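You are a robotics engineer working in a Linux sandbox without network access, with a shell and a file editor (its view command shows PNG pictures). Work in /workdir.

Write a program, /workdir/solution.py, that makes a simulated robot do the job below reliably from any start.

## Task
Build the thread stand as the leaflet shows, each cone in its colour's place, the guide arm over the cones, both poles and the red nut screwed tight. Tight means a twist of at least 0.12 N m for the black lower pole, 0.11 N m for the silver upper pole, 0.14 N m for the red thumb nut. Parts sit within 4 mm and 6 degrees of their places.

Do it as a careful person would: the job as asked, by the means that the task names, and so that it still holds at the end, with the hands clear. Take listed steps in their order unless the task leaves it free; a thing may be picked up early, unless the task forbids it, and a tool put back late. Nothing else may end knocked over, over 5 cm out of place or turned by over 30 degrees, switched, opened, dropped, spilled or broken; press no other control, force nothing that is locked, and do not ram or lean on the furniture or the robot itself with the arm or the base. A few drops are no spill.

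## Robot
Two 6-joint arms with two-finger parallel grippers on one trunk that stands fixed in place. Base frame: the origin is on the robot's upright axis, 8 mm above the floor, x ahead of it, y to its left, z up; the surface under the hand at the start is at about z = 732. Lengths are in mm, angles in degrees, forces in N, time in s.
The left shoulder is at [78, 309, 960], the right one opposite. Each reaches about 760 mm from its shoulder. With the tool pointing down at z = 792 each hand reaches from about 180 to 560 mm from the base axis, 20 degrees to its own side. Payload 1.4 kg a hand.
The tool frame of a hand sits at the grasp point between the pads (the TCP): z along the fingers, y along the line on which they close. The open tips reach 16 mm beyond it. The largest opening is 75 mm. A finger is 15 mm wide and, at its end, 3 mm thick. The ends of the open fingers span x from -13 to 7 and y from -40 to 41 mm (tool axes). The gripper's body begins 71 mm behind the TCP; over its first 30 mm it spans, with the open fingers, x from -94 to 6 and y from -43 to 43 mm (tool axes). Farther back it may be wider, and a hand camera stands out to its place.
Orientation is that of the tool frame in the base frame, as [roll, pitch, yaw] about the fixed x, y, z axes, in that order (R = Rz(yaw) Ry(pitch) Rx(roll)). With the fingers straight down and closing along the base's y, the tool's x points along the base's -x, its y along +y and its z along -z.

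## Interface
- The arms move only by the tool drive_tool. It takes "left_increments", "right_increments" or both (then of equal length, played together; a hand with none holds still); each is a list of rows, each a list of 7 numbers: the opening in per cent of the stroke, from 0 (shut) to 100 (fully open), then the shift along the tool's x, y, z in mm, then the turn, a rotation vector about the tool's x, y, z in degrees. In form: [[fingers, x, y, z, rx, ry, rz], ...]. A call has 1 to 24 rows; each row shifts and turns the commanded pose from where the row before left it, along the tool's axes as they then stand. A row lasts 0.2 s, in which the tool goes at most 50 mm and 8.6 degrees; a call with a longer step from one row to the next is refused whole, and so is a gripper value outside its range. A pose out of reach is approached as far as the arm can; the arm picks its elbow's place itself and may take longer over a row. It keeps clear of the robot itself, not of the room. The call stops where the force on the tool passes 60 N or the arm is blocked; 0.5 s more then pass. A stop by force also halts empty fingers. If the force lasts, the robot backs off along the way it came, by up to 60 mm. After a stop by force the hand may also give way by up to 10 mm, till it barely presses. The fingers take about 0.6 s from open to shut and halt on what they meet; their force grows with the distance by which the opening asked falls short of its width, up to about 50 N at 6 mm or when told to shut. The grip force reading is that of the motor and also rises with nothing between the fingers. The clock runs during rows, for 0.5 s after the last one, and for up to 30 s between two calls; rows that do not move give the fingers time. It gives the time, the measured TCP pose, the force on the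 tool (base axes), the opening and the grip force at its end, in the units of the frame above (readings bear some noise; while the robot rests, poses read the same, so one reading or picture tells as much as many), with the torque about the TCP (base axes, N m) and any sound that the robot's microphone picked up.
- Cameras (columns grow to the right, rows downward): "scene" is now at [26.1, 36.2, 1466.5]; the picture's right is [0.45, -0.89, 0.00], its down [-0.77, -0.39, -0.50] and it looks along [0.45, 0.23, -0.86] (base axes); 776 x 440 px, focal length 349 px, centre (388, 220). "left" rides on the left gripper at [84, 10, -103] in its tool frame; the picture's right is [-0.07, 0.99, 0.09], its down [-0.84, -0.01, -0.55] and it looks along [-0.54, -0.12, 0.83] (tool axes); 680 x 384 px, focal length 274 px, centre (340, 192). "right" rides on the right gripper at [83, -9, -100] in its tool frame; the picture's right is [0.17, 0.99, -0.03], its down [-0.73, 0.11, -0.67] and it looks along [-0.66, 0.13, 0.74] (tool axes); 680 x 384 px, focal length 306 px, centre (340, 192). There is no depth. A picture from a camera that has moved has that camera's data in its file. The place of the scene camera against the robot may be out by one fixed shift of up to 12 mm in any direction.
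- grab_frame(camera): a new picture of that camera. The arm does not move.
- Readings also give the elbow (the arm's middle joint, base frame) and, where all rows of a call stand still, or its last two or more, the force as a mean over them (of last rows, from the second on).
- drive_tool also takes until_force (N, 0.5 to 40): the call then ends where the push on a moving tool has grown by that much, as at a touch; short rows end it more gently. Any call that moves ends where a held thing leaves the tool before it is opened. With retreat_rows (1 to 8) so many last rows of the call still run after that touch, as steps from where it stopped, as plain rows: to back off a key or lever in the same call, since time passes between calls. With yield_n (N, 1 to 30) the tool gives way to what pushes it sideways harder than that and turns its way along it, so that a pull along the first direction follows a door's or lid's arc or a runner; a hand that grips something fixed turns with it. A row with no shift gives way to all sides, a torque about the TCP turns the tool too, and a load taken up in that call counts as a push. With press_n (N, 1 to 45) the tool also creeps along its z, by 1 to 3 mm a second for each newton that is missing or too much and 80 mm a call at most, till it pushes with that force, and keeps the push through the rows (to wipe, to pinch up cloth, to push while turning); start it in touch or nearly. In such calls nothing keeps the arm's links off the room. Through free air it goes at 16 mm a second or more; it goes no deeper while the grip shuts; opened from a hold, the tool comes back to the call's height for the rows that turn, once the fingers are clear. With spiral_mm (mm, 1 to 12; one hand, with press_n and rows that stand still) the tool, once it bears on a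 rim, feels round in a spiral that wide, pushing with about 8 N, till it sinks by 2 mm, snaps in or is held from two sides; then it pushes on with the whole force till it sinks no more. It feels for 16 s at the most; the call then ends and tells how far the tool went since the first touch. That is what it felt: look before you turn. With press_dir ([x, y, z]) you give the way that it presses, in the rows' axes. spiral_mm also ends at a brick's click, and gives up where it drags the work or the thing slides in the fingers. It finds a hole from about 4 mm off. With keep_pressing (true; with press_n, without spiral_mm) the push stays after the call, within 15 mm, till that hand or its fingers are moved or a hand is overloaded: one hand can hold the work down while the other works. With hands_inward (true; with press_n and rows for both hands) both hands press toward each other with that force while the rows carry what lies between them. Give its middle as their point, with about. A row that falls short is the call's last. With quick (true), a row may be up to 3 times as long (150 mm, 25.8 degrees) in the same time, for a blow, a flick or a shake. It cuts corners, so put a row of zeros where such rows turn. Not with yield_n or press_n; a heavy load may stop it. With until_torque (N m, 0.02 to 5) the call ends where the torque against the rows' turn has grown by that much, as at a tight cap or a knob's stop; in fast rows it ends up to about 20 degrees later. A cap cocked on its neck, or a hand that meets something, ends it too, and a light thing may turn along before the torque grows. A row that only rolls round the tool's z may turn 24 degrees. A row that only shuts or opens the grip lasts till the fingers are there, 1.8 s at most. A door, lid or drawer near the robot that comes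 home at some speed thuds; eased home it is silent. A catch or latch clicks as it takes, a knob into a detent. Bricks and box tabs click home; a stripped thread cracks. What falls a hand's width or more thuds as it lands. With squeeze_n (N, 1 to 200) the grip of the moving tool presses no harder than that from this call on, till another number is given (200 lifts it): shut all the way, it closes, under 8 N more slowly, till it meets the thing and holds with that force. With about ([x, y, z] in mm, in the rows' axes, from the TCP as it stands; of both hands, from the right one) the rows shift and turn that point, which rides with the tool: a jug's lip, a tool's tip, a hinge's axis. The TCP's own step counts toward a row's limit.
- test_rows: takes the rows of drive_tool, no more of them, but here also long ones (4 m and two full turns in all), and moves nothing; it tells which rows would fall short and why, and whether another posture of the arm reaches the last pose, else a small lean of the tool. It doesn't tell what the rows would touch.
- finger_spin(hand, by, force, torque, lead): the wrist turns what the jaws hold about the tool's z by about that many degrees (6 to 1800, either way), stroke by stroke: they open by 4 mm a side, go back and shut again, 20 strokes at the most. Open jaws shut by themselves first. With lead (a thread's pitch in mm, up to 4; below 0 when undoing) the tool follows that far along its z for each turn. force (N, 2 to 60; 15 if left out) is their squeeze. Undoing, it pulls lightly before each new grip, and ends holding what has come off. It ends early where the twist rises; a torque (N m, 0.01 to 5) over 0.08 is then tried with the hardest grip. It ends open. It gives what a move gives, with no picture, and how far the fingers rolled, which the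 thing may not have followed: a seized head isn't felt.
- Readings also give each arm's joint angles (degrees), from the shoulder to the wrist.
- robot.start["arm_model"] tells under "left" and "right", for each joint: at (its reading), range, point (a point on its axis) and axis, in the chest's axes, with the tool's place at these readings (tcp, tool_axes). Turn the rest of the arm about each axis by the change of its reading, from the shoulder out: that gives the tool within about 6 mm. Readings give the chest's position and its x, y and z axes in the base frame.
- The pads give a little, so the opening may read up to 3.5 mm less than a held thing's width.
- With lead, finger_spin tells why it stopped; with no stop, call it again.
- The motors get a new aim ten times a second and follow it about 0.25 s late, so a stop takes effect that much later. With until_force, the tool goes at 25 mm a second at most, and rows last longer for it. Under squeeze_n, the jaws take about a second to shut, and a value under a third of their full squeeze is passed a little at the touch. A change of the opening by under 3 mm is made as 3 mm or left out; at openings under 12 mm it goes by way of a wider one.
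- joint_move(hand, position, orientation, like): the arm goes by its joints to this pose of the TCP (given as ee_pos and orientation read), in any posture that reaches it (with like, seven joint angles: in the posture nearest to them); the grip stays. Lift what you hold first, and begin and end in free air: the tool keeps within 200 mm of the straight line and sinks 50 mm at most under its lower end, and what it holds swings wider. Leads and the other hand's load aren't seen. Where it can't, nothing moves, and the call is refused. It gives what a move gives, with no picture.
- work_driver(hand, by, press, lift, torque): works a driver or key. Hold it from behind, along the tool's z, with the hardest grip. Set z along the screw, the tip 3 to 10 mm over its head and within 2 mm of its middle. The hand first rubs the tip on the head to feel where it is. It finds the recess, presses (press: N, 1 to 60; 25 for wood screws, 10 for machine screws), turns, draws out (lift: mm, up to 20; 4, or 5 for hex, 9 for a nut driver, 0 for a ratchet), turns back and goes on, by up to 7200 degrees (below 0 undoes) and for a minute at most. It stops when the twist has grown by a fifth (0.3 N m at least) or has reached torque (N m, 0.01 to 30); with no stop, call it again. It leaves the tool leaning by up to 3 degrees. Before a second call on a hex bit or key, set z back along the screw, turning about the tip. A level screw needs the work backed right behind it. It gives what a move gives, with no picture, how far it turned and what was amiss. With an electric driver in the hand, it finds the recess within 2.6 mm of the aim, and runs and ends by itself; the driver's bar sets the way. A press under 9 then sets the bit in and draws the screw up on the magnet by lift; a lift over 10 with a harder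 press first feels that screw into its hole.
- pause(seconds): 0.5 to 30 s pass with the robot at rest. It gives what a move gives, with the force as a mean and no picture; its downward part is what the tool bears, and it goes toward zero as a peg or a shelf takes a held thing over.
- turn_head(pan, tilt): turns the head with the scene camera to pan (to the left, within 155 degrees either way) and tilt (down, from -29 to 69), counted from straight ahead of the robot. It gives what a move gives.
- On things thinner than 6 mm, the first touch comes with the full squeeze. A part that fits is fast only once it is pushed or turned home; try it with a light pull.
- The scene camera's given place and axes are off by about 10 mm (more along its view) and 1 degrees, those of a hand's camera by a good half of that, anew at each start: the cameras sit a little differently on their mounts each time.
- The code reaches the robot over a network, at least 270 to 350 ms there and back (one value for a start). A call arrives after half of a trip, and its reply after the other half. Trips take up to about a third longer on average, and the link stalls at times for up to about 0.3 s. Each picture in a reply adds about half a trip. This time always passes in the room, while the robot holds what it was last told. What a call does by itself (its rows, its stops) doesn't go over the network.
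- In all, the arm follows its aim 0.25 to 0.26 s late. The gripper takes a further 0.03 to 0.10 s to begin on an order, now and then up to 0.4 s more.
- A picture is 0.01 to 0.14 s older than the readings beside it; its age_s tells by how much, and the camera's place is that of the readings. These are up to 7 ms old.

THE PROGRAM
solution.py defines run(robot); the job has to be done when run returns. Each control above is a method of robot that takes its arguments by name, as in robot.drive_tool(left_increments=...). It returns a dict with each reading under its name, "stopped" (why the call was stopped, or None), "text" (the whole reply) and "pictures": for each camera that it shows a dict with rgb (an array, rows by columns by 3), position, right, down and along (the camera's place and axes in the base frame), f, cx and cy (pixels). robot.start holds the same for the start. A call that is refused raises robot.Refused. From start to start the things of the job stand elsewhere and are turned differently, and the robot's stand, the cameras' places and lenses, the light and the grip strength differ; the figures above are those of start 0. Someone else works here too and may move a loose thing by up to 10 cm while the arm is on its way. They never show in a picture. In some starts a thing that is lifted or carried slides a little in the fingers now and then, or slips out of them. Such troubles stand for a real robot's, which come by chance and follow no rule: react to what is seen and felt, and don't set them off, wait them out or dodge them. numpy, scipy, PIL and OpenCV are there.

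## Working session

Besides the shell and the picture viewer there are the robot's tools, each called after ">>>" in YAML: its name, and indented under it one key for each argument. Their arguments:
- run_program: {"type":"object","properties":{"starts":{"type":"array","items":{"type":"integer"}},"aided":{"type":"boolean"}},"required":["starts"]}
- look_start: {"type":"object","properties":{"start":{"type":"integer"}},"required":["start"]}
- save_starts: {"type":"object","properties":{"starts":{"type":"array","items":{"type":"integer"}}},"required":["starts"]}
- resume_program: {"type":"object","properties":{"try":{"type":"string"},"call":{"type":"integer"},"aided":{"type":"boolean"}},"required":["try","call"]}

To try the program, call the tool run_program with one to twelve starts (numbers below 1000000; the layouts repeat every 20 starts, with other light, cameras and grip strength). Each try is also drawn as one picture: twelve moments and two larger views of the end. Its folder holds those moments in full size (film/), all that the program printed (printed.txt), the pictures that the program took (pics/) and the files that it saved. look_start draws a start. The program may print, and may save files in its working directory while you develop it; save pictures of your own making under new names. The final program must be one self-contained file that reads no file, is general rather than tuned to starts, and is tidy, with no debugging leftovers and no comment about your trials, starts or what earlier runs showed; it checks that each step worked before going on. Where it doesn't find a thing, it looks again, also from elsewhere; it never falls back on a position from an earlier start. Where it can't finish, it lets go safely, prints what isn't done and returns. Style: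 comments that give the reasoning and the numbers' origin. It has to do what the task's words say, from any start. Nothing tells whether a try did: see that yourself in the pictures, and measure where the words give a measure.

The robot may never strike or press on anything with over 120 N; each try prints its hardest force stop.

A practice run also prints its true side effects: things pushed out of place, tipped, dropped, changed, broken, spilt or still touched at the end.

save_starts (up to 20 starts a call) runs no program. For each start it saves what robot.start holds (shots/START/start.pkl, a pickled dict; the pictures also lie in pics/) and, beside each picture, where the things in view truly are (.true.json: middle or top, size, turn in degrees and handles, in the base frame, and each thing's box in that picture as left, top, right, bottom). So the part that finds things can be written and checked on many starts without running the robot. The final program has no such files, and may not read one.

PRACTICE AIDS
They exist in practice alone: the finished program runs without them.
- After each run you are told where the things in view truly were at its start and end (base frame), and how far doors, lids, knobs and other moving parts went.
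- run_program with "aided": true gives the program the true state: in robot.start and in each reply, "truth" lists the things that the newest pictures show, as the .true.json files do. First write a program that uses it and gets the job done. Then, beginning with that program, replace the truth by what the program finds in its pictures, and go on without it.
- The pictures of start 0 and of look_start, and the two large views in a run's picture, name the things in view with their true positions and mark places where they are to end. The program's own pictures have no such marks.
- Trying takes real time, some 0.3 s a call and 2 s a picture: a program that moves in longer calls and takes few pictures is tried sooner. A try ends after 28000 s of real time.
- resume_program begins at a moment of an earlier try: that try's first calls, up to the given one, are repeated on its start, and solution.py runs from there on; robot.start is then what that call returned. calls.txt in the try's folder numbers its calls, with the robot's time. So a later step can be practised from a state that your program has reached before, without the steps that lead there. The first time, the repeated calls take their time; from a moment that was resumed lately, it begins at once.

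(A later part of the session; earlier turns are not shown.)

View /workdir/runs/039_start535/film.png

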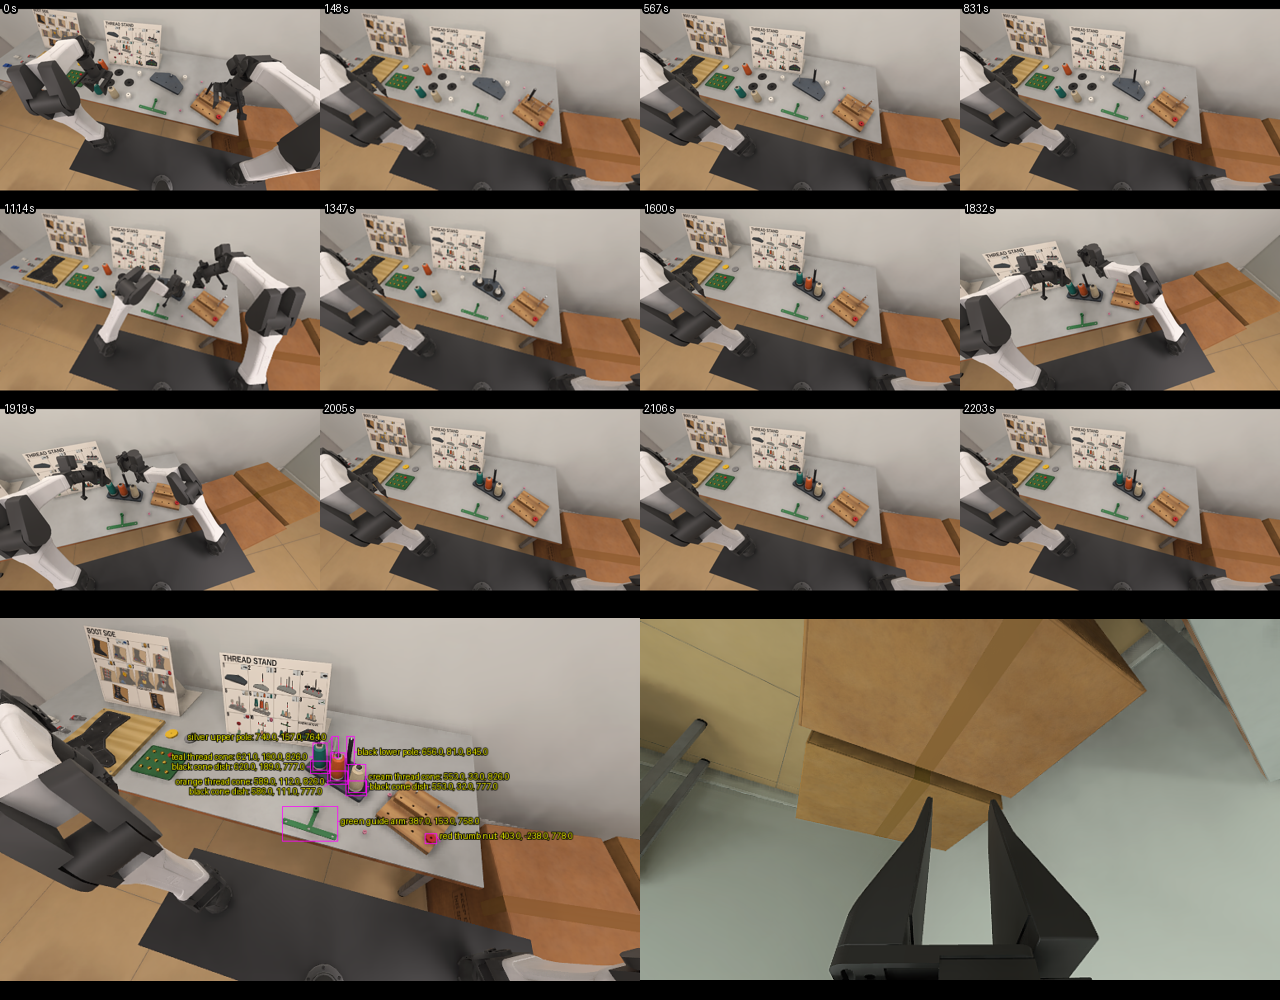

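```bash
cd /workdir && cat src/i_skills.py
```

```text
# ----------------------------------------------------------------------------
# Taking, setting down, inserting and screwing.
# ----------------------------------------------------------------------------
def check_hold(rig, hand):
    """The pads give, so the opening reads up to 3.5 mm less than the part's width."""
    thing = rig.world.held(hand)
    if thing and rig.arms[hand].gap < GRIPS[thing.kind].width * 0.8 - 3.5:
        thing.put(rig.world.table, pose(p=level(thing.pose()[:3, 3])), np.zeros(6))
        rig.world.miss(thing)
        raise Trouble("the %s slipped out of the fingers" % thing.kind)


def is_cocked(thing, gap):
    """The fingers hide most of an eyelet, but their opening tells: square between the pads, it dents them
    by 0.3 to 1.5 mm. From corner to corner it is wider than that, from face to face narrower."""
    return thing.kind == "eyelet" and not -0.1 < GRIPS["eyelet"].width * thing.scale() - gap < 2.5


def reach_for(rig, hand, thing, tool):
    """Bring the open fingers round a part, looking at it on the way. tool() is the pose for it."""
    world, gap, planned = rig.world, GRIPS[thing.kind].gap, tool()
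    rig.park(OTHER[hand])
    rig.fingers(hand, gap)
    if not thing.built:
        look_at(rig, hand, thing, 30, 260)
    for attempt in range(4):
        if thing not in world.things or apart(planned, tool())[0] > 20:
            raise Trouble("the %s is no longer where it was" % thing.kind)
        aim = backed_off(tool())
        rig.go(hand, aim)
        view = rig.look(hand)
        if thing not in view.found and not attempt and not is_fallen_rod(thing.kind, thing.pose()):
            if not confirm(rig, hand, thing) and thing in world.things and thing.parent is world.table:
                world.dismiss(thing)
        elif thing in world.things and apart(aim, backed_off(tool()))[0] < 4:
            break
    if thing not in world.things or Room(world, hand, [thing], True).along([backed_off(tool()), tool()], gap) < 1:
        raise Trouble("the way to the %s isn't free" % thing.kind)
    stopped = rig.line(hand, between(backed_off(tool()), tool(), 0.3), tool(), step=5)
    debug("  approach %.1f" % (rig.arms[hand].pose() - tool())[2, 3])
    if stopped or (rig.arms[hand].pose() - tool())[2, 3] > 9:       # friction holds a free hand up by 5 mm at most
        raise Trouble("the hand met something beside the %s" % thing.kind)
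    rig.look(hand)
    if thing not in world.things:
        raise Trouble("the %s is no longer where it was" % thing.kind)
    rig.settle(hand, tool(), 0.8, 0.9)


def grasp(rig, hand, thing):
    """Shut slowly at first; at full speed, the pad that arrives first flicks a light part aside."""
    grip = GRIPS[thing.kind]
    rig.fingers(hand, 0, squeeze_n=6)
    if grip.width < 12:     # so nearly shut, the gripper takes up a new squeeze only by way of a wider opening
        rig.fingers(hand, 12, squeeze_n=grip.squeeze)
    rig.fingers(hand, 0, squeeze_n=grip.squeeze)


def take(rig, thing, carry):
    hold, grip = carry.hold, GRIPS[thing.kind]
    hand, arm, yaw = hold.hand, rig.arms[hold.hand], carry.source.ways[hold][1]

    def tool():
        stance = min(stances(thing.pose(), arm.root), key=lambda stance: abs(wrap(stance[0] - yaw)))
        return hold.tool(thing, thing.pose(), *stance)

    rig.world.tried.append((thing.kind, hold))
    reach_for(rig, hand, thing, tool)
    if thing.kind == "spindle" and on_its_side(thing.pose()):       # so thin that the tips have to touch down
        rig.line(hand, shifted(tool(), -Z * 3), step=1.5, touching=True)
    grasp(rig, hand, thing)
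    # The pads centre the part between them, and may square one that leans.
    local = inv(arm.pose()) @ thing.pose()
    askew = swing(local[:3, 2], local[:3, 2] * (1, 0, 1)) * (tilt_of(thing.pose()) > 5)
    local = turned(local, askew / 2, Z * (15 - hold.bite))
    local[1, 3] -= apply(local, (thing.axis + Z * hold.height) * thing.scale())[1]
    thing.put(arm, local, np.zeros(6))
    thing.loosen(thing.doubt(Z * 8, (0.5, 0.2, 0.5), np.add((0.6, 1.0, 0.6), norm(askew) / 2)))
    if abs(carry.source.ways[hold][2]) > FALLEN:
        thing.loosen(thing.leeway())
    rig.holds[hand] = hold
    check_hold(rig, hand)
    stopped = rig.line(hand, shifted(arm.pose(), Z * grip.lift), step=7)
    check_hold(rig, hand)
    if stopped:
        raise Trouble("the %s doesn't come free" % thing.kind)


def over(thing, T, yaw, lean=0.0):
    """The tool pose that brings a held part to T. A round part may head any way, so the hand heads to yaw."""
    local = thing.relative()
    axis = local[:3, 2]
    across = unit(Y - axis * axis[1])
    R = turn(Z * yaw) @ turn(Y * lean) @ np.array([np.cross(across, axis), across, axis])
    if thing.kind == "guide arm":
        R = turn(Z * (heading(T[:3, 0]) - heading(R @ local[:3, 0]))) @ R
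    mouth = thing.axis * thing.scale()
    return pose(R, apply(T, mouth) - R @ apply(local, mouth))


def let_go(rig, hand, parent, T):
    """Open the fingers and draw back; the part stays on parent, about at T."""
    thing = rig.world.held(hand)
    rig.relax(hand)
    rig.fingers(hand, GRIPS[thing.kind].gap)
    thing.put(parent, inv(parent.pose()) @ T, lying(0, thing.kind in CARRIERS or on_its_side(T)))
    thing.loosen(thing.leeway())
    withdraw(rig, hand)


def withdraw(rig, hand):
    rig.line(hand, backed_off(rig.arms[hand].pose()), step=8)


def set_down(rig, hand, stop):
    """Put the held part on the table."""
    world, thing = rig.world, rig.world.held(hand)

    def aim(up):
        T = over(thing, stop.pose, *stop.ways[rig.holds[hand]][1:])
        lowest = apply(T, [*apply(thing.relative(), thing.shape.cloud * thing.scale()), *TIP_CORNERS])[:, 2].min()
        return shifted(T, Z * (world.table_z() + up - lowest))

    rig.go(hand, aim(25))
    rig.look(hand)
    rig.line(hand, aim(5), step=6)
    rig.settle(hand, aim(4), 2, 2)
    rig.line(hand, aim(-2.5), step=2, touching=True)
    check_hold(rig, hand)
    let_go(rig, hand, world.table, stop.pose)
    rig.look(hand)


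ENTERED = 3.6       # mm; a part that is caught on the rim seems to sink by up to 3 mm, as the arm bends


def insert(rig, hand, seat, yaw):
    """Line the held part up over its seat, and lower it until it rests there. Returns the cameras that see it."""
    world, arm, thing = rig.world, rig.arms[hand], rig.world.held(hand)

    def aim(sunk, aside=0.0):
        return shifted(over(thing, seat.pose(thing, sunk), yaw), aside)

    def sunk():
        return (seat.entry() - thing.point(thing.axis))[2]

    def lower(to, aside, step):
        check_hold(rig, hand)
        rig.line(hand, aim(to, aside), step=step, touching=True, until_force=22)
        trace(rig, hand, "lower %.0f" % to, thing, seat)

    def stir(to, aside):
        """Circle and rock while pushing; that finds a mouth close by and frees a part that is cocked in it.
        A blocked hand creeps forward by about as much as it lacks in depth, so the aim swings back by that.
        It ends turning clockwise, so as not to undo a thread that has taken. The nut only turns that way,
        as it could take the pole along."""
        T, back, angles = aim(to, aside), ahead * np.clip(to - sunk(), 0, 5), np.arange(0, 1081, 60)
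        spins = angles / 135 if thing.kind == "nut" else 4 * np.sin(angles * RAD)
        shifts = [turn(Z * a) @ X * 1.7 - back * np.sin(a * RAD / 6) for a in angles[:-1]] + [-back / 4]
        rig.line(hand, *[shifted(turned(T, -Z * spin, seat.entry()), shift) for spin, shift in zip(spins, shifts)],
                 step=3.5, touching=True)
        trace(rig, hand, "stir %.0f" % to, thing, seat)

    def enter(attempt):
        """A part that lands on the rim skates forward as the wrist bends, so aim short of the hole.
        Later attempts go round that aim, in case the pictures are a little off."""
        aside = -ahead * (1.1 if attempt or thing.kind == "eyelet" else 0.6)
        aside += 0.45 * np.sqrt(max(attempt - 1, 0)) * turn(Z * 137.5 * attempt) @ ahead
        rig.line(hand, aim(-5, aside), step=5, until_force=22)
        rig.look(hand)
        rig.settle(hand, aim(-3, aside), 0.6)
        trace(rig, hand, "hover", thing, seat)
        lower(min(seat.free + 3, 6), aside, 2)
        if sunk() < ENTERED:
            stir(min(seat.free + 3, 6), aside)

    def push_home():
        """It follows a leaning spindle, which is where it should be at the bottom. The last stretch goes
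        in steps, since a hand that is blocked far from its aim would shove the stand away."""
        aside, bottom = level(seat.on.point(seat.at - Z * seat.free) - seat.entry()), seat.free + 3.5
        if sunk() < seat.free - 30:
            lower(seat.free - 12, aside, 5)
            if sunk() > seat.free - 18:
                rig.aims.pop(hand, None)        # what it lacks here is sag, not pressure
        for to in (bottom - 18, bottom - 9, bottom):
            if to - sunk() < 15 and (to - sunk() > 4 or to == bottom):
                lower(to, aside - ahead, 3)
        if sunk() < seat.free - 1:
            stir(min(bottom, sunk() + 8), aside)

    def beside():
        return norm(level(seat.entry() - thing.point(thing.axis)))

    def thread_holds():
        """A light pull tells whether the thread has taken; a long one would tip the stand."""
        before = sunk()
        rig.line(hand, shifted(arm.pose(), Z * 8), step=2, touching=True)
        look()
        trace(rig, hand, "pulled", thing, seat)
        holds = sunk() > max(before - 2, seat.free - 3) and beside() < 3
        rig.relax(hand)
        return holds

    def look():
        check_hold(rig, hand)
        return [t for camera in cameras for t in rig.look(camera).found]

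    def across(y, p, d):
        return abs(abs(wrap(y - yaw)) - 90) / 2 + abs(p - 25) / 2 + d / 4

    # A rod can slide down by 2 or 3 cm without falling out, so it is first looked at from higher up.
    high = thing.kind in RODS and joint_room(arm.solve(aim(-34))) > 0
    rig.go(hand, aim(-34 if high else -18))
    if seat.on.kind == "spindle":
        seat.on.loosen(0.5 * seat.on.leeway()[:, 3:])       # it rocks in its hole
    # The hand's own camera can't tell how far out the part is; the other one, from the side, can.
    way = [body for T in (aim(seat.free), aim(seat.free / 2), backed_off(aim(seat.free)))
           for body in world.arm_bodies(hand, arm.solve(T), STROKE)]
    cameras, ahead, held = [hand], turn(Z * yaw) @ X, thing.relative()
    if thing.kind not in CONES and watch(rig, OTHER[hand], seat.entry() + Z * 2, across, way):
        cameras.append(OTHER[hand])
    if high:
        look()
        rig.line(hand, aim(-18), step=6)
    stuck = False
    for attempt in range(10):
        if attempt:
            follow_stand(world, rig.picture("scene"))
        if seat.on not in look() and seat.on.kind in CARRIERS and seat.on not in rig.look("scene").found:
            raise Trouble("the %s isn't where it was" % seat.on.kind)
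        if (apart(held, thing.relative())[1] > 18 or is_cocked(thing, arm.gap)) and not stuck:
            raise Trouble("the %s has turned in the fingers" % thing.kind)
        if stuck:
            stir(min(seat.free + 3.5, sunk() + 6), 0)
        else:
            enter(attempt)
        if seat.free > 5 and sunk() > ENTERED:
            push_home()
        rig.relax(hand)
        if seat.on.kind == "guide arm":
            seat.on.loosen(0.1 * seat.on.leeway()[:, 5:])       # the poles twist a little under a push
        look()
        trace(rig, hand, "rest", thing, seat)
        # The nut hardly sinks, but the stud's chamfer centres it.
        short = 2.2 if thing.kind == "nut" and beside() < 1 else np.clip(0.6 * seat.free, 1.3, 3)
        near = beside() < np.clip(0.8 * seat.free, 2, 9)
        if near and -short < sunk() - seat.free < 2.5 + 0.1 * seat.free:
            return cameras
        if thing.kind in THREADS and sunk() > seat.free - 3 and thread_holds():
            return cameras
        # One that sticks part way in is cocked; the new pictures tell how to straighten it.
        stuck = near and 2.2 < sunk() < seat.free and attempt % 3 < 2
        if not stuck or attempt == 9:
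            rig.line(hand, shifted(arm.pose(), Z * (max(sunk(), 0) + 9)), step=5)
        if attempt % 2:
            thing.loosen(thing.leeway())        # it may have slid in the fingers
    raise Trouble("the %s doesn't find its seat" % thing.kind)


def has_toppled(rig, thing, seat, views):
    """An eyelet's few edges also fit one that lies on the bar, or on its side in the hole. So see whether its
    colour shows outside the seat (of a seated one, 0.03 does at most) or a lying pose suits the pictures better.
    Pictures from other sides have to bear that out."""
    def seems_so(shots):
        likeliest = likeliest_pose(world, shots, thing.kind, [(T, False) for T in (seated, *toppled)])[1]
        debug("  toppled?", round(tilt_of(likeliest)), np.array([overhang(world, view, thing, seated) for view, _ in shots]))
        return on_its_side(likeliest) or any(overhang(world, view, thing, seated) > 0.04 for view, _ in shots)

    world, seated = rig.world, seat.pose(thing, seat.free)
    # The middle of its head, 8.6 mm up its axis, would lie 5.6 mm over the hole.
    toppled = [pose(turn(Z * yaw) @ turn(X * 90), seat.entry() + Z * 5.6) @ pose(p=-Z * 8.6)
               for yaw in range(0, 360, 20)]
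    return (thing.kind == "eyelet" and seems_so([shot_of(world, view, thing) for view in views])
            and seems_so(close_shots(rig, thing)))


def leave(rig, hand, seat, cameras):
    """Let go of a part in its seat, and see that it stays there."""
    world, thing = rig.world, rig.world.held(hand)
    T = seat.pose(thing, seat.free)
    thing.built = True
    world.tried.clear()
    let_go(rig, hand, seat.on.root(), T)
    if seat.free > 10:      # it went down so far on its pin that it can't have come off
        rig.look(hand)
        trace(rig, hand, "left", thing, seat)
        return
    thing.loosen(lying(1.5, height=1))
    views = [rig.look(camera) for camera in cameras]
    trace(rig, hand, "left", thing, seat)
    toppled = has_toppled(rig, thing, seat, views)
    if not toppled and not any(thing in view.found for view in views) and not confirm(rig, hand, thing):
        world.forget(thing)
        raise Trouble("the %s doesn't show in its seat" % thing.kind)
    off = norm((thing.pose() - seat.pose(thing, seat.free))[:3, 3] * (1, 1, thing.kind not in THREADS))
    if toppled or off > max(2.8, seat.free - 1):
        thing.built = False
        raise Trouble("the %s sits beside its seat" % thing.kind)


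def twist(rig, hand, thing, by, down=0.0, step=7.0, **options):
    """Turn the hand clockwise about a part's axis. Returns the torque against it at the end, in N m."""
    T, about, count = shifted(rig.arms[hand].pose(), -Z * down), thing.pose()[:3, 3], int(abs(by) / step) + 1
    rig.line(hand, *[turned(T, -Z * by * (i + 1) / count, about) for i in range(count)], touching=down > 0, **options)
    lever = rig.arms[hand].pose()[:3, 3] - about
    return rig.reply[hand + "_ft_torque"][2] + np.cross(lever / 1000, rig.reply[hand + "_force"])[2]


LEAD = 1.25         # mm a turn: the studs are M8
TIGHT = 0.2         # N m beyond the arm's friction: the task's 0.11 to 0.14, and room for the reading's error
DRAG = 1.3          # degrees by which tightening the nut takes the guide arm along


def screw(rig, thing, seat, short=-np.inf):
    """Turn a part that sits on its thread until it is down and tight, or only until it is short mm from that."""
    follow_stand(rig.world, rig.picture("scene"))
    hold, first, last = plan_strokes(rig.world, thing)
    hand, arm, grip, friction = hold.hand, rig.arms[hold.hand], GRIPS[thing.kind], seat.friction
    debug("strokes", (hold, first, last))

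    def tool():
        return hold.tool(thing, thing.pose(), first)

    def left_to_go():
        return seat.depth - (seat.entry() - thing.pose()[:3, 3])[2]

    def regrip(sunk):
        rig.relax(hand)
        rig.fingers(hand, grip.width + 13)
        twist(rig, hand, thing, wrap(yaw_of(arm.pose()) - first))
        thing.local = shifted(thing.local, -Z * np.clip(left_to_go(), 0, sunk))
        if stalls:
            follow_stand(rig.world, rig.picture("scene"))
        thing.loosen(lying(0, height=1.5 if stalls and left_to_go() > 1.5 else 0.3))
        rig.look(hand)
        rig.settle(hand, tool(), 1.2, 1.6)

    def tighten():
        """A stop on torque lets the arm spring back, which can undo the thread. So end with
        small steps that only go forward; the pads slip before anything can strip. Returns the twist reached."""
        twists = []
        while len(twists) < 8 and (len(twists) < 2 or sorted(twists[-4:])[-2] < 1.4 * TIGHT):
            twists.append(twist(rig, hand, thing, 5) - np.median(friction))
        debug(" final", np.array(twists), left_to_go(), np.median(friction))
        return sorted(twists[-4:])[-2]

    reach_for(rig, hand, thing, tool)
    lead, stalls, idle, slips = LEAD * (first - last) / 360, 2 * (thing.twist is not None), 0, 0
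    for stroke in range(int((max(left_to_go(), 0) + 6) / lead) + 12):
        if left_to_go() < short:
            break
        if not stroke:
            grasp(rig, hand, thing)
        down = (stalls > 1 or idle > 3) and left_to_go() < 2
        squeeze = min(grip.squeeze + 9 * (slips + down), HARD)
        if rig.fingers(hand, 0, squeeze_n=squeeze) < 0.8 * grip.width - 3.5:
            raise Trouble("the %s isn't between the fingers" % thing.kind)
        if down:
            # Poor pads slip on a thin pole before the reading is sure. The nut is twice as wide,
            # and the twist that it is given later passes through both poles.
            reached, slips = tighten(), slips + 1
            enough = TIGHT * (1.4 if squeeze < 50 else 1)
            if reached > enough or (slips > 3 and thing.kind != "nut" and left_to_go() < 1):
                thing.twist, local = reached, inv(thing.parent.pose()) @ seat.pose(thing, seat.depth)
                thing.put(thing.parent, local, lying(0.2, 0, 0.3, 0.2))
                break
            stalls, idle = 1, 2
            regrip(0)
            continue
        # A light push lets the thread take. Toward its end go slower, or the late stop would drag the foot round.
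        push, step = 3.0 * (stroke < 2 and left_to_go() > 2), 2.5 if stalls else 4.3 if left_to_go() < 1.3 else 7
        torque = twist(rig, hand, thing, first - last, push, step, until_torque=0.25)
        stalls = stalls + 1 if rig.reply["stopped"] or torque > np.median(friction) + TIGHT else 0
        debug(" stroke", stroke, "%.2f %.1f" % (torque, left_to_go()), thing.match, rig.reply["stopped"])
        idle += left_to_go() < 0.1
        if not stalls and left_to_go() > 1:
            friction.append(torque)
        regrip(lead)
    else:
        raise Trouble("the %s doesn't get tight" % thing.kind)
    rig.fingers(hand, grip.gap)
    withdraw(rig, hand)


def skew(rig, guide):
    """How far the guide arm's bar is turned from the row of cones. That shows best from above, to the head."""
    guide.parent.loosen(lying(0.2, 0.6, 0))
    if not fit_swing(rig.world, overlook(rig), guide) and not confirm(rig, nearest_hand(guide.pose()[:3, 3]), guide):
        raise Trouble("the guide arm doesn't show over the cones")
    debug(" skew", wrap(heading(guide.relative()[:3, 0])))
    return wrap(heading(guide.relative()[:3, 0]))


def pinch(rig, guide, swing_by):
    """Swing the guide arm by shutting the fingers lightly where its bar or its spoke should be."""
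    confirm(rig, nearest_hand(guide.pose()[:3, 3]), guide)
    hand, tool = plan_pinch(rig.world, guide, swing_by)
    rig.park(OTHER[hand])
    rig.fingers(hand, STROKE)
    rig.go(hand, backed_off(tool))
    rig.line(hand, tool, step=8)
    rig.look(hand)
    rig.settle(hand, tool, 0.5)
    for opening in (55, 40, 28, 0, 45):
        rig.fingers(hand, opening, squeeze_n=6)
    withdraw(rig, hand)


def square(rig, guide):
    """The guide arm swings freely until the nut is tight, so set it straight just before.
    At its ends, a degree makes 2 mm. A pinch is good to about that, so less is asked with each."""
    for allowed in (0.7, 0.8, 0.9, 1.0, 1.2, 1.4, 1.7, 2, 4):
        off = skew(rig, guide) - DRAG
        if abs(off) < allowed:
            return
        with suppress(NoWay):
            pinch(rig, guide, -off)
    raise Trouble("the guide arm stays askew")
```

```bash
cd /workdir && wc -l src/*.py && ls runs/039_start535/pics/*.png | sed 's/.*\///' | sort -n | tail -n 90 | tr '\n' ' '; sed -n 930,1075p runs/039_start535/calls.txt | awk '{printf "%s:%s:%s ", $1,$2,substr($4,1,2)}'
```

```text
   172 src/a_geom.py
   167 src/b_shapes.py
   339 src/c_kin.py
   327 src/d_world.py
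   639 src/e_find.py
   225 src/f_motion.py
   189 src/g_look.py
   235 src/h_plan.py
   419 src/i_skills.py
   275 src/j_main.py
  2987 total
1017_left.png 1019_right.png 1020_left.png 1023_scene.png 1024_right.png 1025_left.png 1027_right.png 1039_right.png 1040_left.png 1042_scene.png 1043_right.png 1044_left.png 1046_right.png 1054_right.png 1055_left.png 1057_scene.png 1058_right.png 1059_left.png 1061_right.png 1070_right.png 1071_left.png 1073_right.png 1074_left.png 1077_scene.png 1078_right.png 1079_left.png 1081_right.png 1088_right.png 1089_left.png 1091_scene.png 1092_right.png 1093_left.png 1095_right.png 1107_right.png 1108_left.png 1110_scene.png 1111_right.png 1112_left.png 1114_right.png 1121_right.png 1122_left.png 1124_scene.png 1125_right.png 1126_left.png 1128_right.png 1141_right.png 1142_left.png 1144_right.png 1145_left.png 1148_scene.png 1149_right.png 1150_left.png 1152_right.png 1163_right.png 1164_left.png 1171_scene.png 1172_scene.png 1176_right.png 1177_left.png 1179_right.png 1180_left.png 1182_right.png 1190_right.png 1191_left.png 1194_right.png 1195_left.png 1197_right.png 1198_scene.png 1203_left.png 1205_left.png 1207_left.png 1209_left.png 1211_left.png 1213_left.png 1227_scene.png 1228_scene.png 1232_left.png 1234_left.png 1236_left.png 1238_left.png 1240_left.png 1242_left.png 1252_scene.png 1253_scene.png 1257_left.png 1259_left.png 1261_left.png 1263_left.png 1265_left.png 1267_left.png 930:1761.0:dr 931:1762.1:dr 932:1763.2:dr 933:1764.3:dr 934:1765.3:dr 935:1767.3:dr 936:1768.5:dr 937:1769.8:dr 938:1770.2:gr 939:1770.9:gr 940:1773.2:dr 941:1773.5:gr 942:1774.2:gr 943:1775.7:dr 944:1777.5:dr 945:1777.8:gr 946:1778.6:gr 947:1779.2:gr 948:1781.1:dr 949:1781.6:gr 950:1783.0:dr 951:1784.1:dr 952:1785.1:dr 953:1786.3:dr 954:1787.4:dr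 955:1788.5:dr 956:1789.6:dr 957:1790.7:dr 958:1792.8:dr 959:1797.5:dr 960:1798.8:dr 961:1799.9:dr 962:1800.3:gr 963:1801.0:gr 964:1803.2:dr 965:1803.5:gr 966:1804.2:gr 967:1805.7:dr 968:1807.4:dr 969:1807.8:gr 970:1808.6:gr 971:1809.2:gr 972:1810.8:dr 973:1811.2:gr 974:1812.7:dr 975:1813.8:dr 976:1814.9:dr 977:1816.0:dr 978:1817.1:dr 979:1818.3:dr 980:1819.4:dr 981:1820.5:dr 982:1822.4:dr 983:1827.2:dr 984:1828.7:dr 985:1829.0:gr 986:1829.7:gr 987:1831.3:dr 988:1831.7:gr 989:1832.5:gr 990:1833.2:gr 991:1836.3:dr 992:1836.7:gr 993:1838.2:dr 994:1839.2:dr 995:1840.3:dr 996:1841.4:dr 997:1843.4:dr 998:1848.0:dr 999:1849.1:dr 1000:1849.5:gr 1001:1850.2:gr 1002:1851.8:dr 1003:1852.2:gr 1004:1853.0:gr 1005:1853.7:gr 1006:1855.3:dr 1007:1855.7:gr 1008:1857.1:dr 1009:1858.2:dr 1010:1859.3:dr 1011:1860.4:dr 1012:1862.4:dr 1013:1867.3:dr 1014:1868.5:dr 1015:1869.7:dr 1016:1870.0:gr 1017:1870.8:gr 1018:1873.0:dr 1019:1873.5:gr 1020:1874.2:gr 1021:1875.7:dr 1022:1877.4:dr 1023:1877.8:gr 1024:1878.6:gr 1025:1879.2:gr 1026:1880.8:dr 1027:1881.4:gr 1028:1882.7:dr 1029:1883.8:dr 1030:1884.9:dr 1031:1886.8:dr 1032:1891.5:dr 1033:1892.6:dr 1034:1893.0:gr 1035:1893.6:gr 1036:1895.3:dr 1037:1895.7:gr 1038:1896.4:gr 1039:1897.0:gr 1040:1898.4:dr 1041:1898.8:gr 1042:1900.2:dr 1043:1901.2:dr 1044:1902.3:dr 1045:1903.5:dr 1046:1904.7:dr 1047:1905.8:dr 1048:1906.9:dr 1049:1908.0:dr 1050:1909.8:dr 1051:1914.4:dr 1052:1915.5:dr 1053:1915.9:gr 1054:1916.6:gr 1055:1918.2:dr 1056:1918.6:gr 1057:1919.3:gr 1058:1920.0:gr 1059:1921.4:dr 1060:1921.8:gr 1061:1923.2:dr 1062:1924.3:dr 1063:1925.4:dr 1064:1927.3:dr 1065:1932.0:dr 1066:1933.2:dr 1067:1933.5:gr 1068:1934.2:gr 1069:1935.8:dr 1070:1936.3:gr 1071:1937.0:gr 1072:1937.7:gr 1073:1939.2:dr 1074:1939.6:gr 1075:1941.0:dr 
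```

```bash
cd /workdir && cat rr.py f.sh mont.py && cat full.py && cat src/j_main.py
```

```text
"""replay a logged run from a checkpoint with the present code; hooks may watch"""
import sys;sys.path[:0]=['/workdir']
import os,full,core,mock
from dv import *
def rerun(d,n,stop=1e9):
    os.makedirs('/tmp/rr/d',exist_ok=True);os.chdir('/tmp/rr')
    M=mock.Mock(d);M.i=[i for i,l in enumerate(M.L) if l[0]==n][-1];M.L=[l for l in M.L if l[0]<=stop]
    import re;full.DROPS.clear();full.S['armed']=None;step=0
    for l in open(f'/workdir/runs/{d}/d/out.txt'):
        m=re.match(r'\d+ == done (\d+)',l);step=int(m[1])+1 if m else step
        if ' DROP ' in l and 'at hover' not in l: full.DROPS.add(step)
    try: full.go(M,f'/workdir/runs/{d}/d/ck_{n}.pkl')
    except mock.Done as e: print('done',e)
    os.chdir('/workdir');return full.S['rig']
#!/bin/bash
# f.sh [args of full.go]
cd /workdir; cat src/[a-y]_*.py > core.py; echo "import sys; sys.path.insert(0,'/workdir')
import full
def run(robot): full.go(robot,$1)" > solution.py; python3 -c "import full"; python3 -m pyflakes core.py 2>/dev/null | grep -v "'trace'\|'debug'"
import sys,cv2,numpy as np
# mont.py out cols scale files...
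out,cols,sc=sys.argv[1],int(sys.argv[2]),float(sys.argv[3]); ims=[]
for f in sys.argv[4:]:
    crop=None
    if '@' in f: f,c=f.split('@'); crop=[int(v) for v in c.split(',')]
    import glob; f=sorted(glob.glob(f))[0]; im=cv2.imread(f)
    if crop: im=im[crop[1]:crop[3],crop[0]:crop[2]]
    im=cv2.resize(im,None,fx=sc,fy=sc,interpolation=cv2.INTER_CUBIC if sc>1 else cv2.INTER_AREA)
    cv2.putText(im,f.split('/')[-1][:-4],(4,14),0,0.45,(0,255,255),1); ims.append(im)
H=max(i.shape[0] for i in ims);W=max(i.shape[1] for i in ims)
M=np.zeros((H*-(-len(ims)//cols),W*cols,3),np.uint8)
for k,im in enumerate(ims): M[k//cols*H:k//cols*H+im.shape[0],k%cols*W:k%cols*W+im.shape[1]]=im
cv2.imwrite(out,M)
"""practice wrapper round core.build: log, overlays, checkpoints"""
import sys; sys.path.insert(0,'/workdir')
from dv import *
from rec import Rec
import core,traceback,builtins
S={}
def debug(*a):
    print(S['rig'].robot.n,*a,file=S['f'],flush=True)
def trace(rig,h,tag,thing,seat):
    r=rig.reply;extra=[l for l in r['text'].split('\n') if not l.startswith(('left','right','chest','head','t:')) and l.strip()]
    debug('  ',tag,turn(-Z*yaw_of(rig.arms[h].pose()))@(thing.point(thing.axis)-seat.entry()),'m %.2f'%(thing.match or 0),'F',r[h+'_force'],r[h+'_finger_gap'])
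core.trace=trace;core.debug=debug;core.print=lambda *a:debug('!!',*a)
_ku=core.keep_up
def ku(w,v):
    before=list(w.things);f=_ku(w,v)
    if S:
        cv2.imwrite(f"d/o{S['rig'].robot.n:04d}.jpg",overlay(w,v),[1,88])
        gone=[(t.kind,t.pose()[:2,3].round().tolist()) for t in before if t not in w.things]
        if gone or not f: debug('forgot',gone,'found',len(f))
    return f
core.keep_up=ku
_rf=core.refit
def rf(w,v,t):
    A=t.pose();m=t.support;ok=_rf(w,v,t)
    if ok and S and (t.parent is not w.table or apart(A,t.pose())[0]>4): debug('refit',t.kind,'%.1f mm %.1f deg'%apart(A,t.pose()),'%.2f>%.2f'%(m,t.support))
    return ok
core.refit=rf
_call=Rig.call
def call(self,c,**k):
    s=_call(self,c,**k);extra=[l for l in self.reply['text'].split('\n') if not l.startswith(('left','right','chest','head','t:')) and l.strip()]
    if extra: debug('  >',' | '.join(extra)[:160])
    return s
Rig.call=call
def ck(name):
    rig=S['rig'];robot=rig.robot;rig.robot=None;pickle.dump((robot.n,rig,S['res']),open(f'd/ck_{robot.n}.pkl','wb'));rig.robot=robot
    debug('== done',name,'t=%.0f'%rig.reply['t'],'real %.0f cpu %.0f'%(time.time()-S['t0'],time.process_time()))
class Enough(Exception): pass
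def memo(f):
    def g(rig,*a,**k):
        i=S['i'];S['i']+=1
        if i<len(S['res']): return S['res'][i]
        if i>=S['upto']: raise Enough
        r=f(rig,*a,**k);S['res'].append(r)
        if i==0: debug(r,[(k,len(rig.world.all(k))) for k in KIT if len(rig.world.all(k))!=KIT[k]],'foot',rig.world.one('foot').pose()[:3,3],'size',rig.world.belief.x[rig.world.size])
        ck('%d %s'%(i,' '.join(getattr(x,'__name__',None) or getattr(x,'kind','') for x in a[:2])));return r
    return g
core.persist=memo(core.persist)
def start(robot,path=None,upto=99):
    if path:
        n,rig,res=pickle.load(open(path,'rb'));rig.robot=Rec(robot,n)
        for t in rig.world.things: t.shape=SHAPES[t.kind]
    else: rig=Rig(Rec(robot));res=[]
    S.update(rig=rig,res=res,i=0,f=open('d/out.txt','w'),t0=time.time(),upto=upto);return rig
def go(robot,path=None,upto=99):
    rig=start(robot,path,upto)
    try:
        for _ in build(rig): pass
        debug('BUILT');print('built')
    except Enough: pass
    except Exception as e: debug('FAILED',traceback.format_exc()[-900:]);print('failed',S['i'],repr(e)[:150])
    try: clear_hands(rig,True);overlook(rig)
    except Exception as e: debug('END',repr(e))
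    ck('end')
# forced slips, for practice: DROPS = step numbers in which the first carry loses its part
DROPS=set();RND=[None]
_play=Rig.play;_take=core.take;_go=Rig.go
def take(rig,thing,carry):
    _take(rig,thing,carry)
    if S['i']-1 in DROPS: DROPS.discard(S['i']-1);S['armed']=carry.hold.hand
def go_(self,hand,T):
    S['going']=True
    try: return _go(self,hand,T)
    finally: S['going']=False
def play(self,hand,rows,**o):
    if S.get('armed')==hand and S.get('going') and self.world.held(hand):
        S['armed']=None
        RND[0]=np.random.default_rng(self.robot.n+int(self.reply['t']*10))
        k=max(1,int(len(rows)*RND[0].uniform(0.15,0.9)));_play(self,hand,rows[:k]+[[min(100,self.arms[hand].gap/0.75+35)]+r[1:] for r in rows[k:k+1]+[[0]*7]*2]);_play(self,hand,[[0]*7])
        t=self.world.held(hand);debug('DROP',t.kind,t.pose()[:3,3]-Z*self.world.table_z());return 'dropped'
    return _play(self,hand,rows,**o)
core.take=take;Rig.play=play;Rig.go=go_
HOVER=set()
def trace2(rig,h,tag,thing,seat):
    trace(rig,h,tag,thing,seat)
    if tag=='hover' and S['i']-1 in HOVER:
        HOVER.discard(S['i']-1);o=min(100,rig.arms[h].gap/0.75+20)
        _play(rig,h,[[o]+[0]*6]*3);_play(rig,h,[[0]*7]);debug('!! DROP at hover',thing.kind,rig.arms[h].gap)
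core.trace=trace2
def drops(robot,steps,upto=99,path=None,hover=()):
    HOVER.update(hover);DROPS.update(steps);go(robot,path,upto)
# forced slides (as a wrong belief) and eyelets let go beside their seat
SLIDE=set();BESIDE=set();_take2=core.take;_leave=core.leave
def take2(rig,thing,carry):
    _take2(rig,thing,carry)
    if S['i']-1 in SLIDE:
        SLIDE.discard(S['i']-1);s=np.random.default_rng(rig.robot.n).uniform(5,27);thing.local=thing.local@pose(p=Z*s);debug('!! SLIDE %.0f'%s)
def leave2(rig,hand,seat,cameras):
    if S['i']-1 in BESIDE:
        BESIDE.discard(S['i']-1);r=np.random.default_rng(rig.robot.n);T=rig.arms[hand].pose();d=seat.on.pose()[:3,0]*r.uniform(2.5,6)*r.choice([-1,1])
        rig.line(hand,shifted(T,Z*9),shifted(T,Z*9+d),shifted(T,Z*5+d),step=3);debug('!! BESIDE %.1f'%norm(d))
    _leave(rig,hand,seat,cameras)
core.take=take2;core.leave=leave2
def faults(robot,slide=(),beside=(),drop=(),upto=99,path=None):
    SLIDE.update(slide);BESIDE.update(beside);DROPS.update(drop);go(robot,path,upto)
# short runs without spindles..cones; the second stage of the eyelet check is always logged
def margins(world,shots,thing,seat):
    def merit(T):
        belief,scale=world.belief,thing.scale();before=(belief.x,belief.P);belief.x,belief.P=before[0].copy(),np.zeros_like(before[1])
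        t=world.add('eyelet',world.table,inv(world.table.pose())@T,freedom('eyelet',T,2.2,False));m=0
        for view,bl in shots:
            t.loosen(lying(0.3,height=0));world.fit(view,[t],bl+[(t.shape,inv(t.pose()),scale,t)]);m+=(t.support+coverage(world,view,t))/len(shots)
        world.forget(t);belief.x,belief.P=before;return m
    return merit(seat.pose(thing,seat.free))-max(merit(pose(turn(Z*y)@turn(X*90),seat.entry()+Z*5.6)@pose(p=-Z*8.6)) for y in range(0,360,20))
def short(robot):
    _fr=core.fit_row;_ht=core.has_toppled
    core.fit_row=lambda rig,seats:_fr(rig,seats) if seats and seats[0].kind=='eyelet' else []
    def ht(rig,thing,seat,views):
        a=margins(rig.world,[shot_of(rig.world,v,thing) for v in views],thing,seat);shots=close_shots(rig,thing)
        debug('!! MARGINS %.2f %.2f'%(a,margins(rig.world,shots,thing,seat)),len(shots))
        r=rig.robot;rig.robot=None;pickle.dump((rig,thing,seat,views,shots),open(f'd/sh_{r.n}.pkl','wb'));rig.robot=r
        return _ht(rig,thing,seat,views)
    core.has_toppled=ht
    faults(robot,(),(13,14,15))


# ----------------------------------------------------------------------------
# The job.
# ----------------------------------------------------------------------------
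SLANTS = {"spindle": [75, 60, 45], "eyelet": [15, 30, 54]}      # tilts to let go at, if the wrist can do no better


def clear_hands(rig, at_any_rate=False):
    """Get both arms free of the work, put down what they still hold, and park them. A spindle is hard
    to get upright again, so it stays in the hand unless it has to go."""
    world = rig.world
    for hand in sorted(HANDS, key=lambda hand: world.held(hand) is not None):
        arm = rig.arms[hand]
        with suppress(Trouble):
            check_hold(rig, hand)
        rig.relax(hand)
        thing = world.held(hand)
        if thing is None and rig.opening[hand] == 0:
            rig.fingers(hand, min(STROKE, arm.gap + 15))
        room, T = Room(world, hand), arm.pose()
        if room.around(arm.q) < 10:
            ways = [shifted(T, Z * up) for up in (30, 60, 110)] + [backed_off(T)] * (thing is None)
            with suppress(Trouble):
                rig.line(hand, max(ways, key=lambda way: room.along([between(T, way, 0.8), way], enough=20)), step=8)
        keep = thing is None or thing.kind == "spindle" and not at_any_rate
        for tilt in () if keep else rests(thing) + SLANTS.get(thing.kind, []):
            if world.held(hand):
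                for stop in sorted(table_stops(world, thing, [tilt], [rig.holds[hand]]), key=lambda stop: stop.cost):
                    with suppress(NoWay):
                        if stop.ways and world.held(hand):
                            set_down(rig, hand, stop)
        with suppress(NoWay):
            rig.park(hand)


def persist(rig, step, *arguments, tries=8):
    """Do a step; after trouble, get clear, look again and repeat it."""
    for done in range(1, tries + 1):
        try:
            return step(rig, *arguments)
        except Trouble as trouble:
            if done == tries:
                raise
            print("Trying again:", trouble)
            with suppress(Trouble):
                clear_hands(rig, done > 1)
            overlook(rig)


def set_aside(rig, thing, reserved=()):
    """Move a loose part to a free place on the table."""
    source = Stop(rig.world, thing, thing.pose(), 30)
    stops = table_stops(rig.world, thing, rests(thing), reserved=reserved)
    carry = min((easiest_carry(source, stop) for stop in stops), key=lambda carry: carry.cost, default=None)
    if carry is None or carry.hold is None:
        raise Trouble("no hand can set the %s aside" % thing.kind)
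    debug("aside", thing.kind, thing.pose()[:3, 3], carry.hold, carry.target.pose[:3, 2:].T)
    take(rig, thing, carry)
    set_down(rig, carry.hold.hand, carry.target)


def touches(thing, carrier):
    return carrier.shape.distance(apply(inv(carrier.pose()), thing.point(thing.shape.cloud))).min() < 2


def unload(rig, carrier):
    """Move what lies on the guide arm or the foot to the table."""
    for thing in loose_parts(rig.world):
        if thing in rig.world.things and thing.kind not in CARRIERS and touches(thing, carrier):
            set_aside(rig, thing)


FARTHEST_STUD = 600     # mm from a shoulder; by the arm's model, the top of the stand is out of reach beyond 630
FOOT_LEEWAY = 38        # mm that the foot may be slid: well inside the 5 cm that the task allows


def draw_foot_closer(rig, origin):
    """Slide a foot that stands too far away toward the nearer arm, by its boss."""
    world, foot = rig.world, rig.world.one("foot")
    T = foot.pose()
    root = rig.arms[nearest_hand(foot.point(foot.axis))].frames()[0, :3, 3]
    away = level(foot.point(foot.axis) - root)
    others = np.vstack([t.point(t.shape.cloud) for t in world.things if t is not foot])
    shifts = [np.zeros(3)] + [shift for length in (14, 21, 29, FOOT_LEEWAY - 2) for shift in ring(length, 0, 24)
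                              if norm(level(T[:3, 3] + shift - origin)) < FOOT_LEEWAY
                              and foot.shape.distance(apply(inv(shifted(T, shift)), others) / foot.scale()).min() > 10]
    shift = min(shifts, key=lambda shift: norm(away + shift))
    if norm(away) < FARTHEST_STUD or norm(away + shift) > norm(away) - 12:
        return
    carry = easiest_carry(Stop(world, foot, T, 0), Stop(world, foot, shifted(T, shift), 0))
    if carry.hold:
        hand, arm = carry.hold.hand, rig.arms[carry.hold.hand]
        debug("draw", norm(away), shift, carry.hold)
        take(rig, foot, carry)
        goal = shifted(arm.pose(), shift)
        rig.line(hand, goal, step=3, touching=True)
        # It takes about 10 N, for which the soft arm has to aim a centimetre farther.
        lag = level(goal[:3, 3] - arm.pose()[:3, 3])
        rig.line(hand, shifted(goal, unit(lag) * min(norm(lag), 14)), step=2, touching=True)
        let_go(rig, hand, world.table, shifted(T, level(foot.pose()[:3, 3] - T[:3, 3])))
        rig.park(hand)
        overlook(rig)
        if not confirm(rig, hand, foot):
            raise Trouble("the foot doesn't show where it was slid to")
        debug("drawn", foot.pose()[:3, 3] - T[:3, 3], apart(T, foot.pose()))


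def stand_before(foot, kind):
    """The bodies of the stand as far as it may be built when a part of this kind is fetched."""
    upper = BOSS_TOP + LOWER_SHOULDER
    stages = [("lower pole", [FOOT_STUD], BOSS_TOP), ("spindle", FOOT_HOLES, SPINDLE_REST),
              ("dish", FOOT_HOLES, FOOT_TOP), (CONES[0], FOOT_HOLES, CONE_REST), ("upper pole", [FOOT_STUD], upper),
              ("guide arm", [np.subtract(FOOT_STUD, GUIDE_HUB)], upper + UPPER_SHOULDER)]
    count = {"lower pole": 0, "spindle": 2, "dish": 3, "centre": 3, "guide arm": 5, "nut": 6, "eyelet": 6}.get(kind, 4)
    return [(SHAPES[part], pose(foot.pose()[:3, :3], foot.point((*at, z))), foot.scale())
            for part, places, z in stages[:count] for at in places]


def clear_site(rig):
    """Bring forward the parts that the growing stand would shut in."""
    world, foot = rig.world, rig.world.one("foot")
    unload(rig, foot)
    for thing in loose_parts(world):
        if thing in world.things and norm(thing.point(thing.axis) - foot.point(foot.axis)) < 260:
            stand = stand_before(foot, thing.kind)
            later = Stop(world, thing, thing.pose(), 30, reserved=stand).cost
            if later > 45 and later > Stop(world, thing, thing.pose(), 30).cost + 35:
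                set_aside(rig, thing, stand)


def find_in_seat(rig, seat):
    """A part that slips out right over its seat may drop in by itself. Returns it, if it has.
    An eyelet that lies toppled there is noted as a loose one."""
    world, parent, hand = rig.world, seat.on.root(), nearest_hand(seat.entry())
    thing = world.add(seat.kind, parent, np.eye(4), np.zeros(6))
    thing.put(parent, inv(parent.pose()) @ seat.pose(thing, seat.free), lying(0.5, height=1, tilt=1))
    thing.built = True
    with suppress(Trouble):
        clear_hands(rig)
        shows = confirm(rig, hand, thing) and thing.match > 0.7
        view = rig.look(hand)
        if thing.shown > 0.3 and has_colour(world, view, thing):
            if has_toppled(rig, thing, seat, [view]):
                thing.built = False
                return None
            if shows:
                return thing
    world.forget(thing)
    return None


def seat_part(rig, hand, seat, yaw):
    """Put the held part into its seat, and return it."""
    thing = rig.world.held(hand)
    try:
        cameras = insert(rig, hand, seat, yaw)
    except Trouble:
        with suppress(Trouble):
            check_hold(rig, hand)
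        if thing not in rig.world.things and norm(level(rig.arms[hand].pose()[:3, 3] - seat.entry())) < 25:
            thing = find_in_seat(rig, seat)
            if thing:
                return thing
        raise
    leave(rig, hand, seat, cameras)
    return thing


def fit_part(rig, seat):
    """Bring a loose part of the right kind to a seat. Returns it."""
    world, kind = rig.world, seat.kind
    overlook(rig)
    for _ in range(6):
        look_for(rig, kind)
        loose = [t for t in world.all(kind) if not t.built]
        if not loose:
            thing = find_in_seat(rig, seat)
            if thing:
                return thing
            raise Trouble("no loose %s can be found" % kind)
        if kind == "guide arm":
            unload(rig, loose[0])
        goal = Stop(world, loose[0], seat.pose(loose[0], seat.free), seat.free + 18)
        hand = next((hand for hand in HANDS if world.held(hand) in loose), None)
        if hand is None:
            loose.sort(key=lambda thing: plan_carry(world, thing, goal, False).cost if len(loose) > 1 else 0)
            loose.sort(key=lambda thing: not touches(thing, world.one("foot")))     # it would be in the others' way
            plans = ((thing, plan_carry(world, thing, goal)) for thing in loose)
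            thing, carry = next(((thing, carry) for thing, carry in plans if carry.cost < np.inf), (None, None))
            if carry is None:
                for thing in [t for t in loose if t.parent is world.table and kind in world.missed]:
                    world.dismiss(thing)        # it may only have looked like the one that was missed
                raise Trouble("no hand can bring the %s to its seat" % kind)
            debug(kind, thing.pose()[:3, 3], "%.0f" % carry.cost, carry.hold, carry.target is goal or carry.target.pose[:3, 2:].T)
            hand, on_bar = carry.hold.hand, kind == "eyelet" and thing.parent is not world.table
            take(rig, thing, carry)
            if carry.target is not goal:
                set_down(rig, hand, carry.target)
                continue
            if on_bar:      # only on the table can it be told which way up it is
                clear_hands(rig)
                continue
        if rig.holds[hand] not in goal.ways:
            raise Trouble("the seat of the %s is out of reach" % kind)
        return seat_part(rig, hand, seat, goal.ways[rig.holds[hand]][1])
    raise Trouble("the %s doesn't get to its seat" % kind)


def fit_row(rig, seats):
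    """Fill three seats, the farthest first, so that no hand has to reach over a finished one."""
    far = sorted(seats, key=lambda seat: -min(norm(seat.entry() - root) for root in ROOTS.values()))
    parts = {seat: persist(rig, fit_part, seat) for seat in far}
    return [parts[seat] for seat in seats]


def on_spindles(kinds, spindles, rest):
    """Seats on the spindles for parts that come to rest so high over the foot's underside."""
    return [Seat(kind, spindle, Z * SPINDLE_LENGTH, SPINDLE_LENGTH + SPINDLE_REST - rest)
            for kind, spindle in zip(kinds, spindles)]


STEPS = ("finding the kit", "the lower pole", "the spindles", "the dishes", "the centres", "the cones",
         "the upper pole", "the guide arm", "the nut", "the eyelets", "the last check")


def build(rig):
    """The leaflet's steps in its order; yields after each of STEPS."""
    cones = persist(rig, survey, tries=3)
    foot = rig.world.one("foot")
    for origin in [foot.pose()[:3, 3]] * 2:       # twice, as the pads may slip off the tapered boss
        persist(rig, draw_foot_closer, origin, tries=3)
    persist(rig, clear_site, tries=4)
    yield
    seat = Seat("lower pole", foot, (*FOOT_STUD, STUD_TOP), *THREADS["lower pole"])
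    lower = persist(rig, fit_part, seat)
    persist(rig, screw, lower, seat, tries=3)
    yield
    spindles = fit_row(rig, [Seat("spindle", foot, (*at, FOOT_TOP), FOOT_TOP - SPINDLE_REST) for at in FOOT_HOLES])
    yield
    for kinds, rest in ((["dish"] * 3, FOOT_TOP), (["centre"] * 3, CENTRE_REST), (cones, CONE_REST)):
        fit_row(rig, on_spindles(kinds, spindles, rest))
        yield
    seat = Seat("upper pole", lower, Z * LOWER_TOP, *THREADS["upper pole"])
    upper = persist(rig, fit_part, seat)
    persist(rig, screw, upper, seat, tries=3)
    yield
    guide = persist(rig, fit_part, Seat("guide arm", upper, Z * UPPER_TOP, UPPER_TOP - UPPER_SHOULDER))
    yield
    seat = Seat("nut", upper, Z * UPPER_TOP, *THREADS["nut"])
    nut = persist(rig, fit_part, seat)
    persist(rig, screw, nut, seat, 1.5, tries=3)
    persist(rig, square, guide, tries=3)
    persist(rig, screw, nut, seat, tries=3)
    yield
    fit_row(rig, [Seat("eyelet", guide, (*at, GUIDE_TOP), EYELET_STEM) for at in GUIDE_HOLES])
    yield
    # A push at the bar's end can ease the threads below it. A twist of the nut passes through all three.
    persist(rig, screw, nut, seat, tries=3)
    if abs(persist(rig, skew, guide, tries=2)) > 6:
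        raise Trouble("the guide arm has turned away from the cones")
    yield


def run(robot):
    rig, done = Rig(robot), 0
    try:
        for _ in build(rig):
            done += 1
        twists = ["%s %.2f N m" % (t.kind, t.twist) for t in rig.world.things if t.twist is not None]
        print("The thread stand is built. Tightened to: %s." % ", ".join(twists))
    except Exception as error:      # whatever it is, the hands have to be got clear
        print("Stopped: %s. Not done: %s." % (error, ", ".join(STEPS[done:])))
    with suppress(Trouble):
        clear_hands(rig, True)
```

```bash
cd /workdir && P=runs/039_start535/pics && ls $P/*.png | sed 's/.*\///' | sort -n | awk -F_ '$1>900 && $1<1018' | tr '\n' ' '; python3 mont.py m.png 3 0.8 $P/1039_right.png $P/1040_left.png $P/1107_right.png $P/1108_left.png $P/1163_right.png $P/1164_left.png $P/1176_right.png $P/1177_left.png $P/1190_right.png $P/1191_left.png $P/1194_right.png $P/1195_left.png
```

```text
903_left.png 906_scene.png 907_scene.png 909_right.png 911_scene.png 913_right.png 916_scene.png 918_right.png 920_right.png 922_right.png 925_scene.png 927_right.png 929_right.png 931_right.png 934_right.png 936_right.png 938_right.png 944_right.png 951_right.png 953_right.png 955_right.png 957_right.png 961_right.png 963_right.png 965_right.png 974_right.png 975_left.png 977_right.png 978_left.png 980_right.png 992_right.png 993_left.png 995_right.png 996_left.png 999_scene.png 1000_right.png 1001_left.png 1003_right.png 1016_right.png 1017_left.png 
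```

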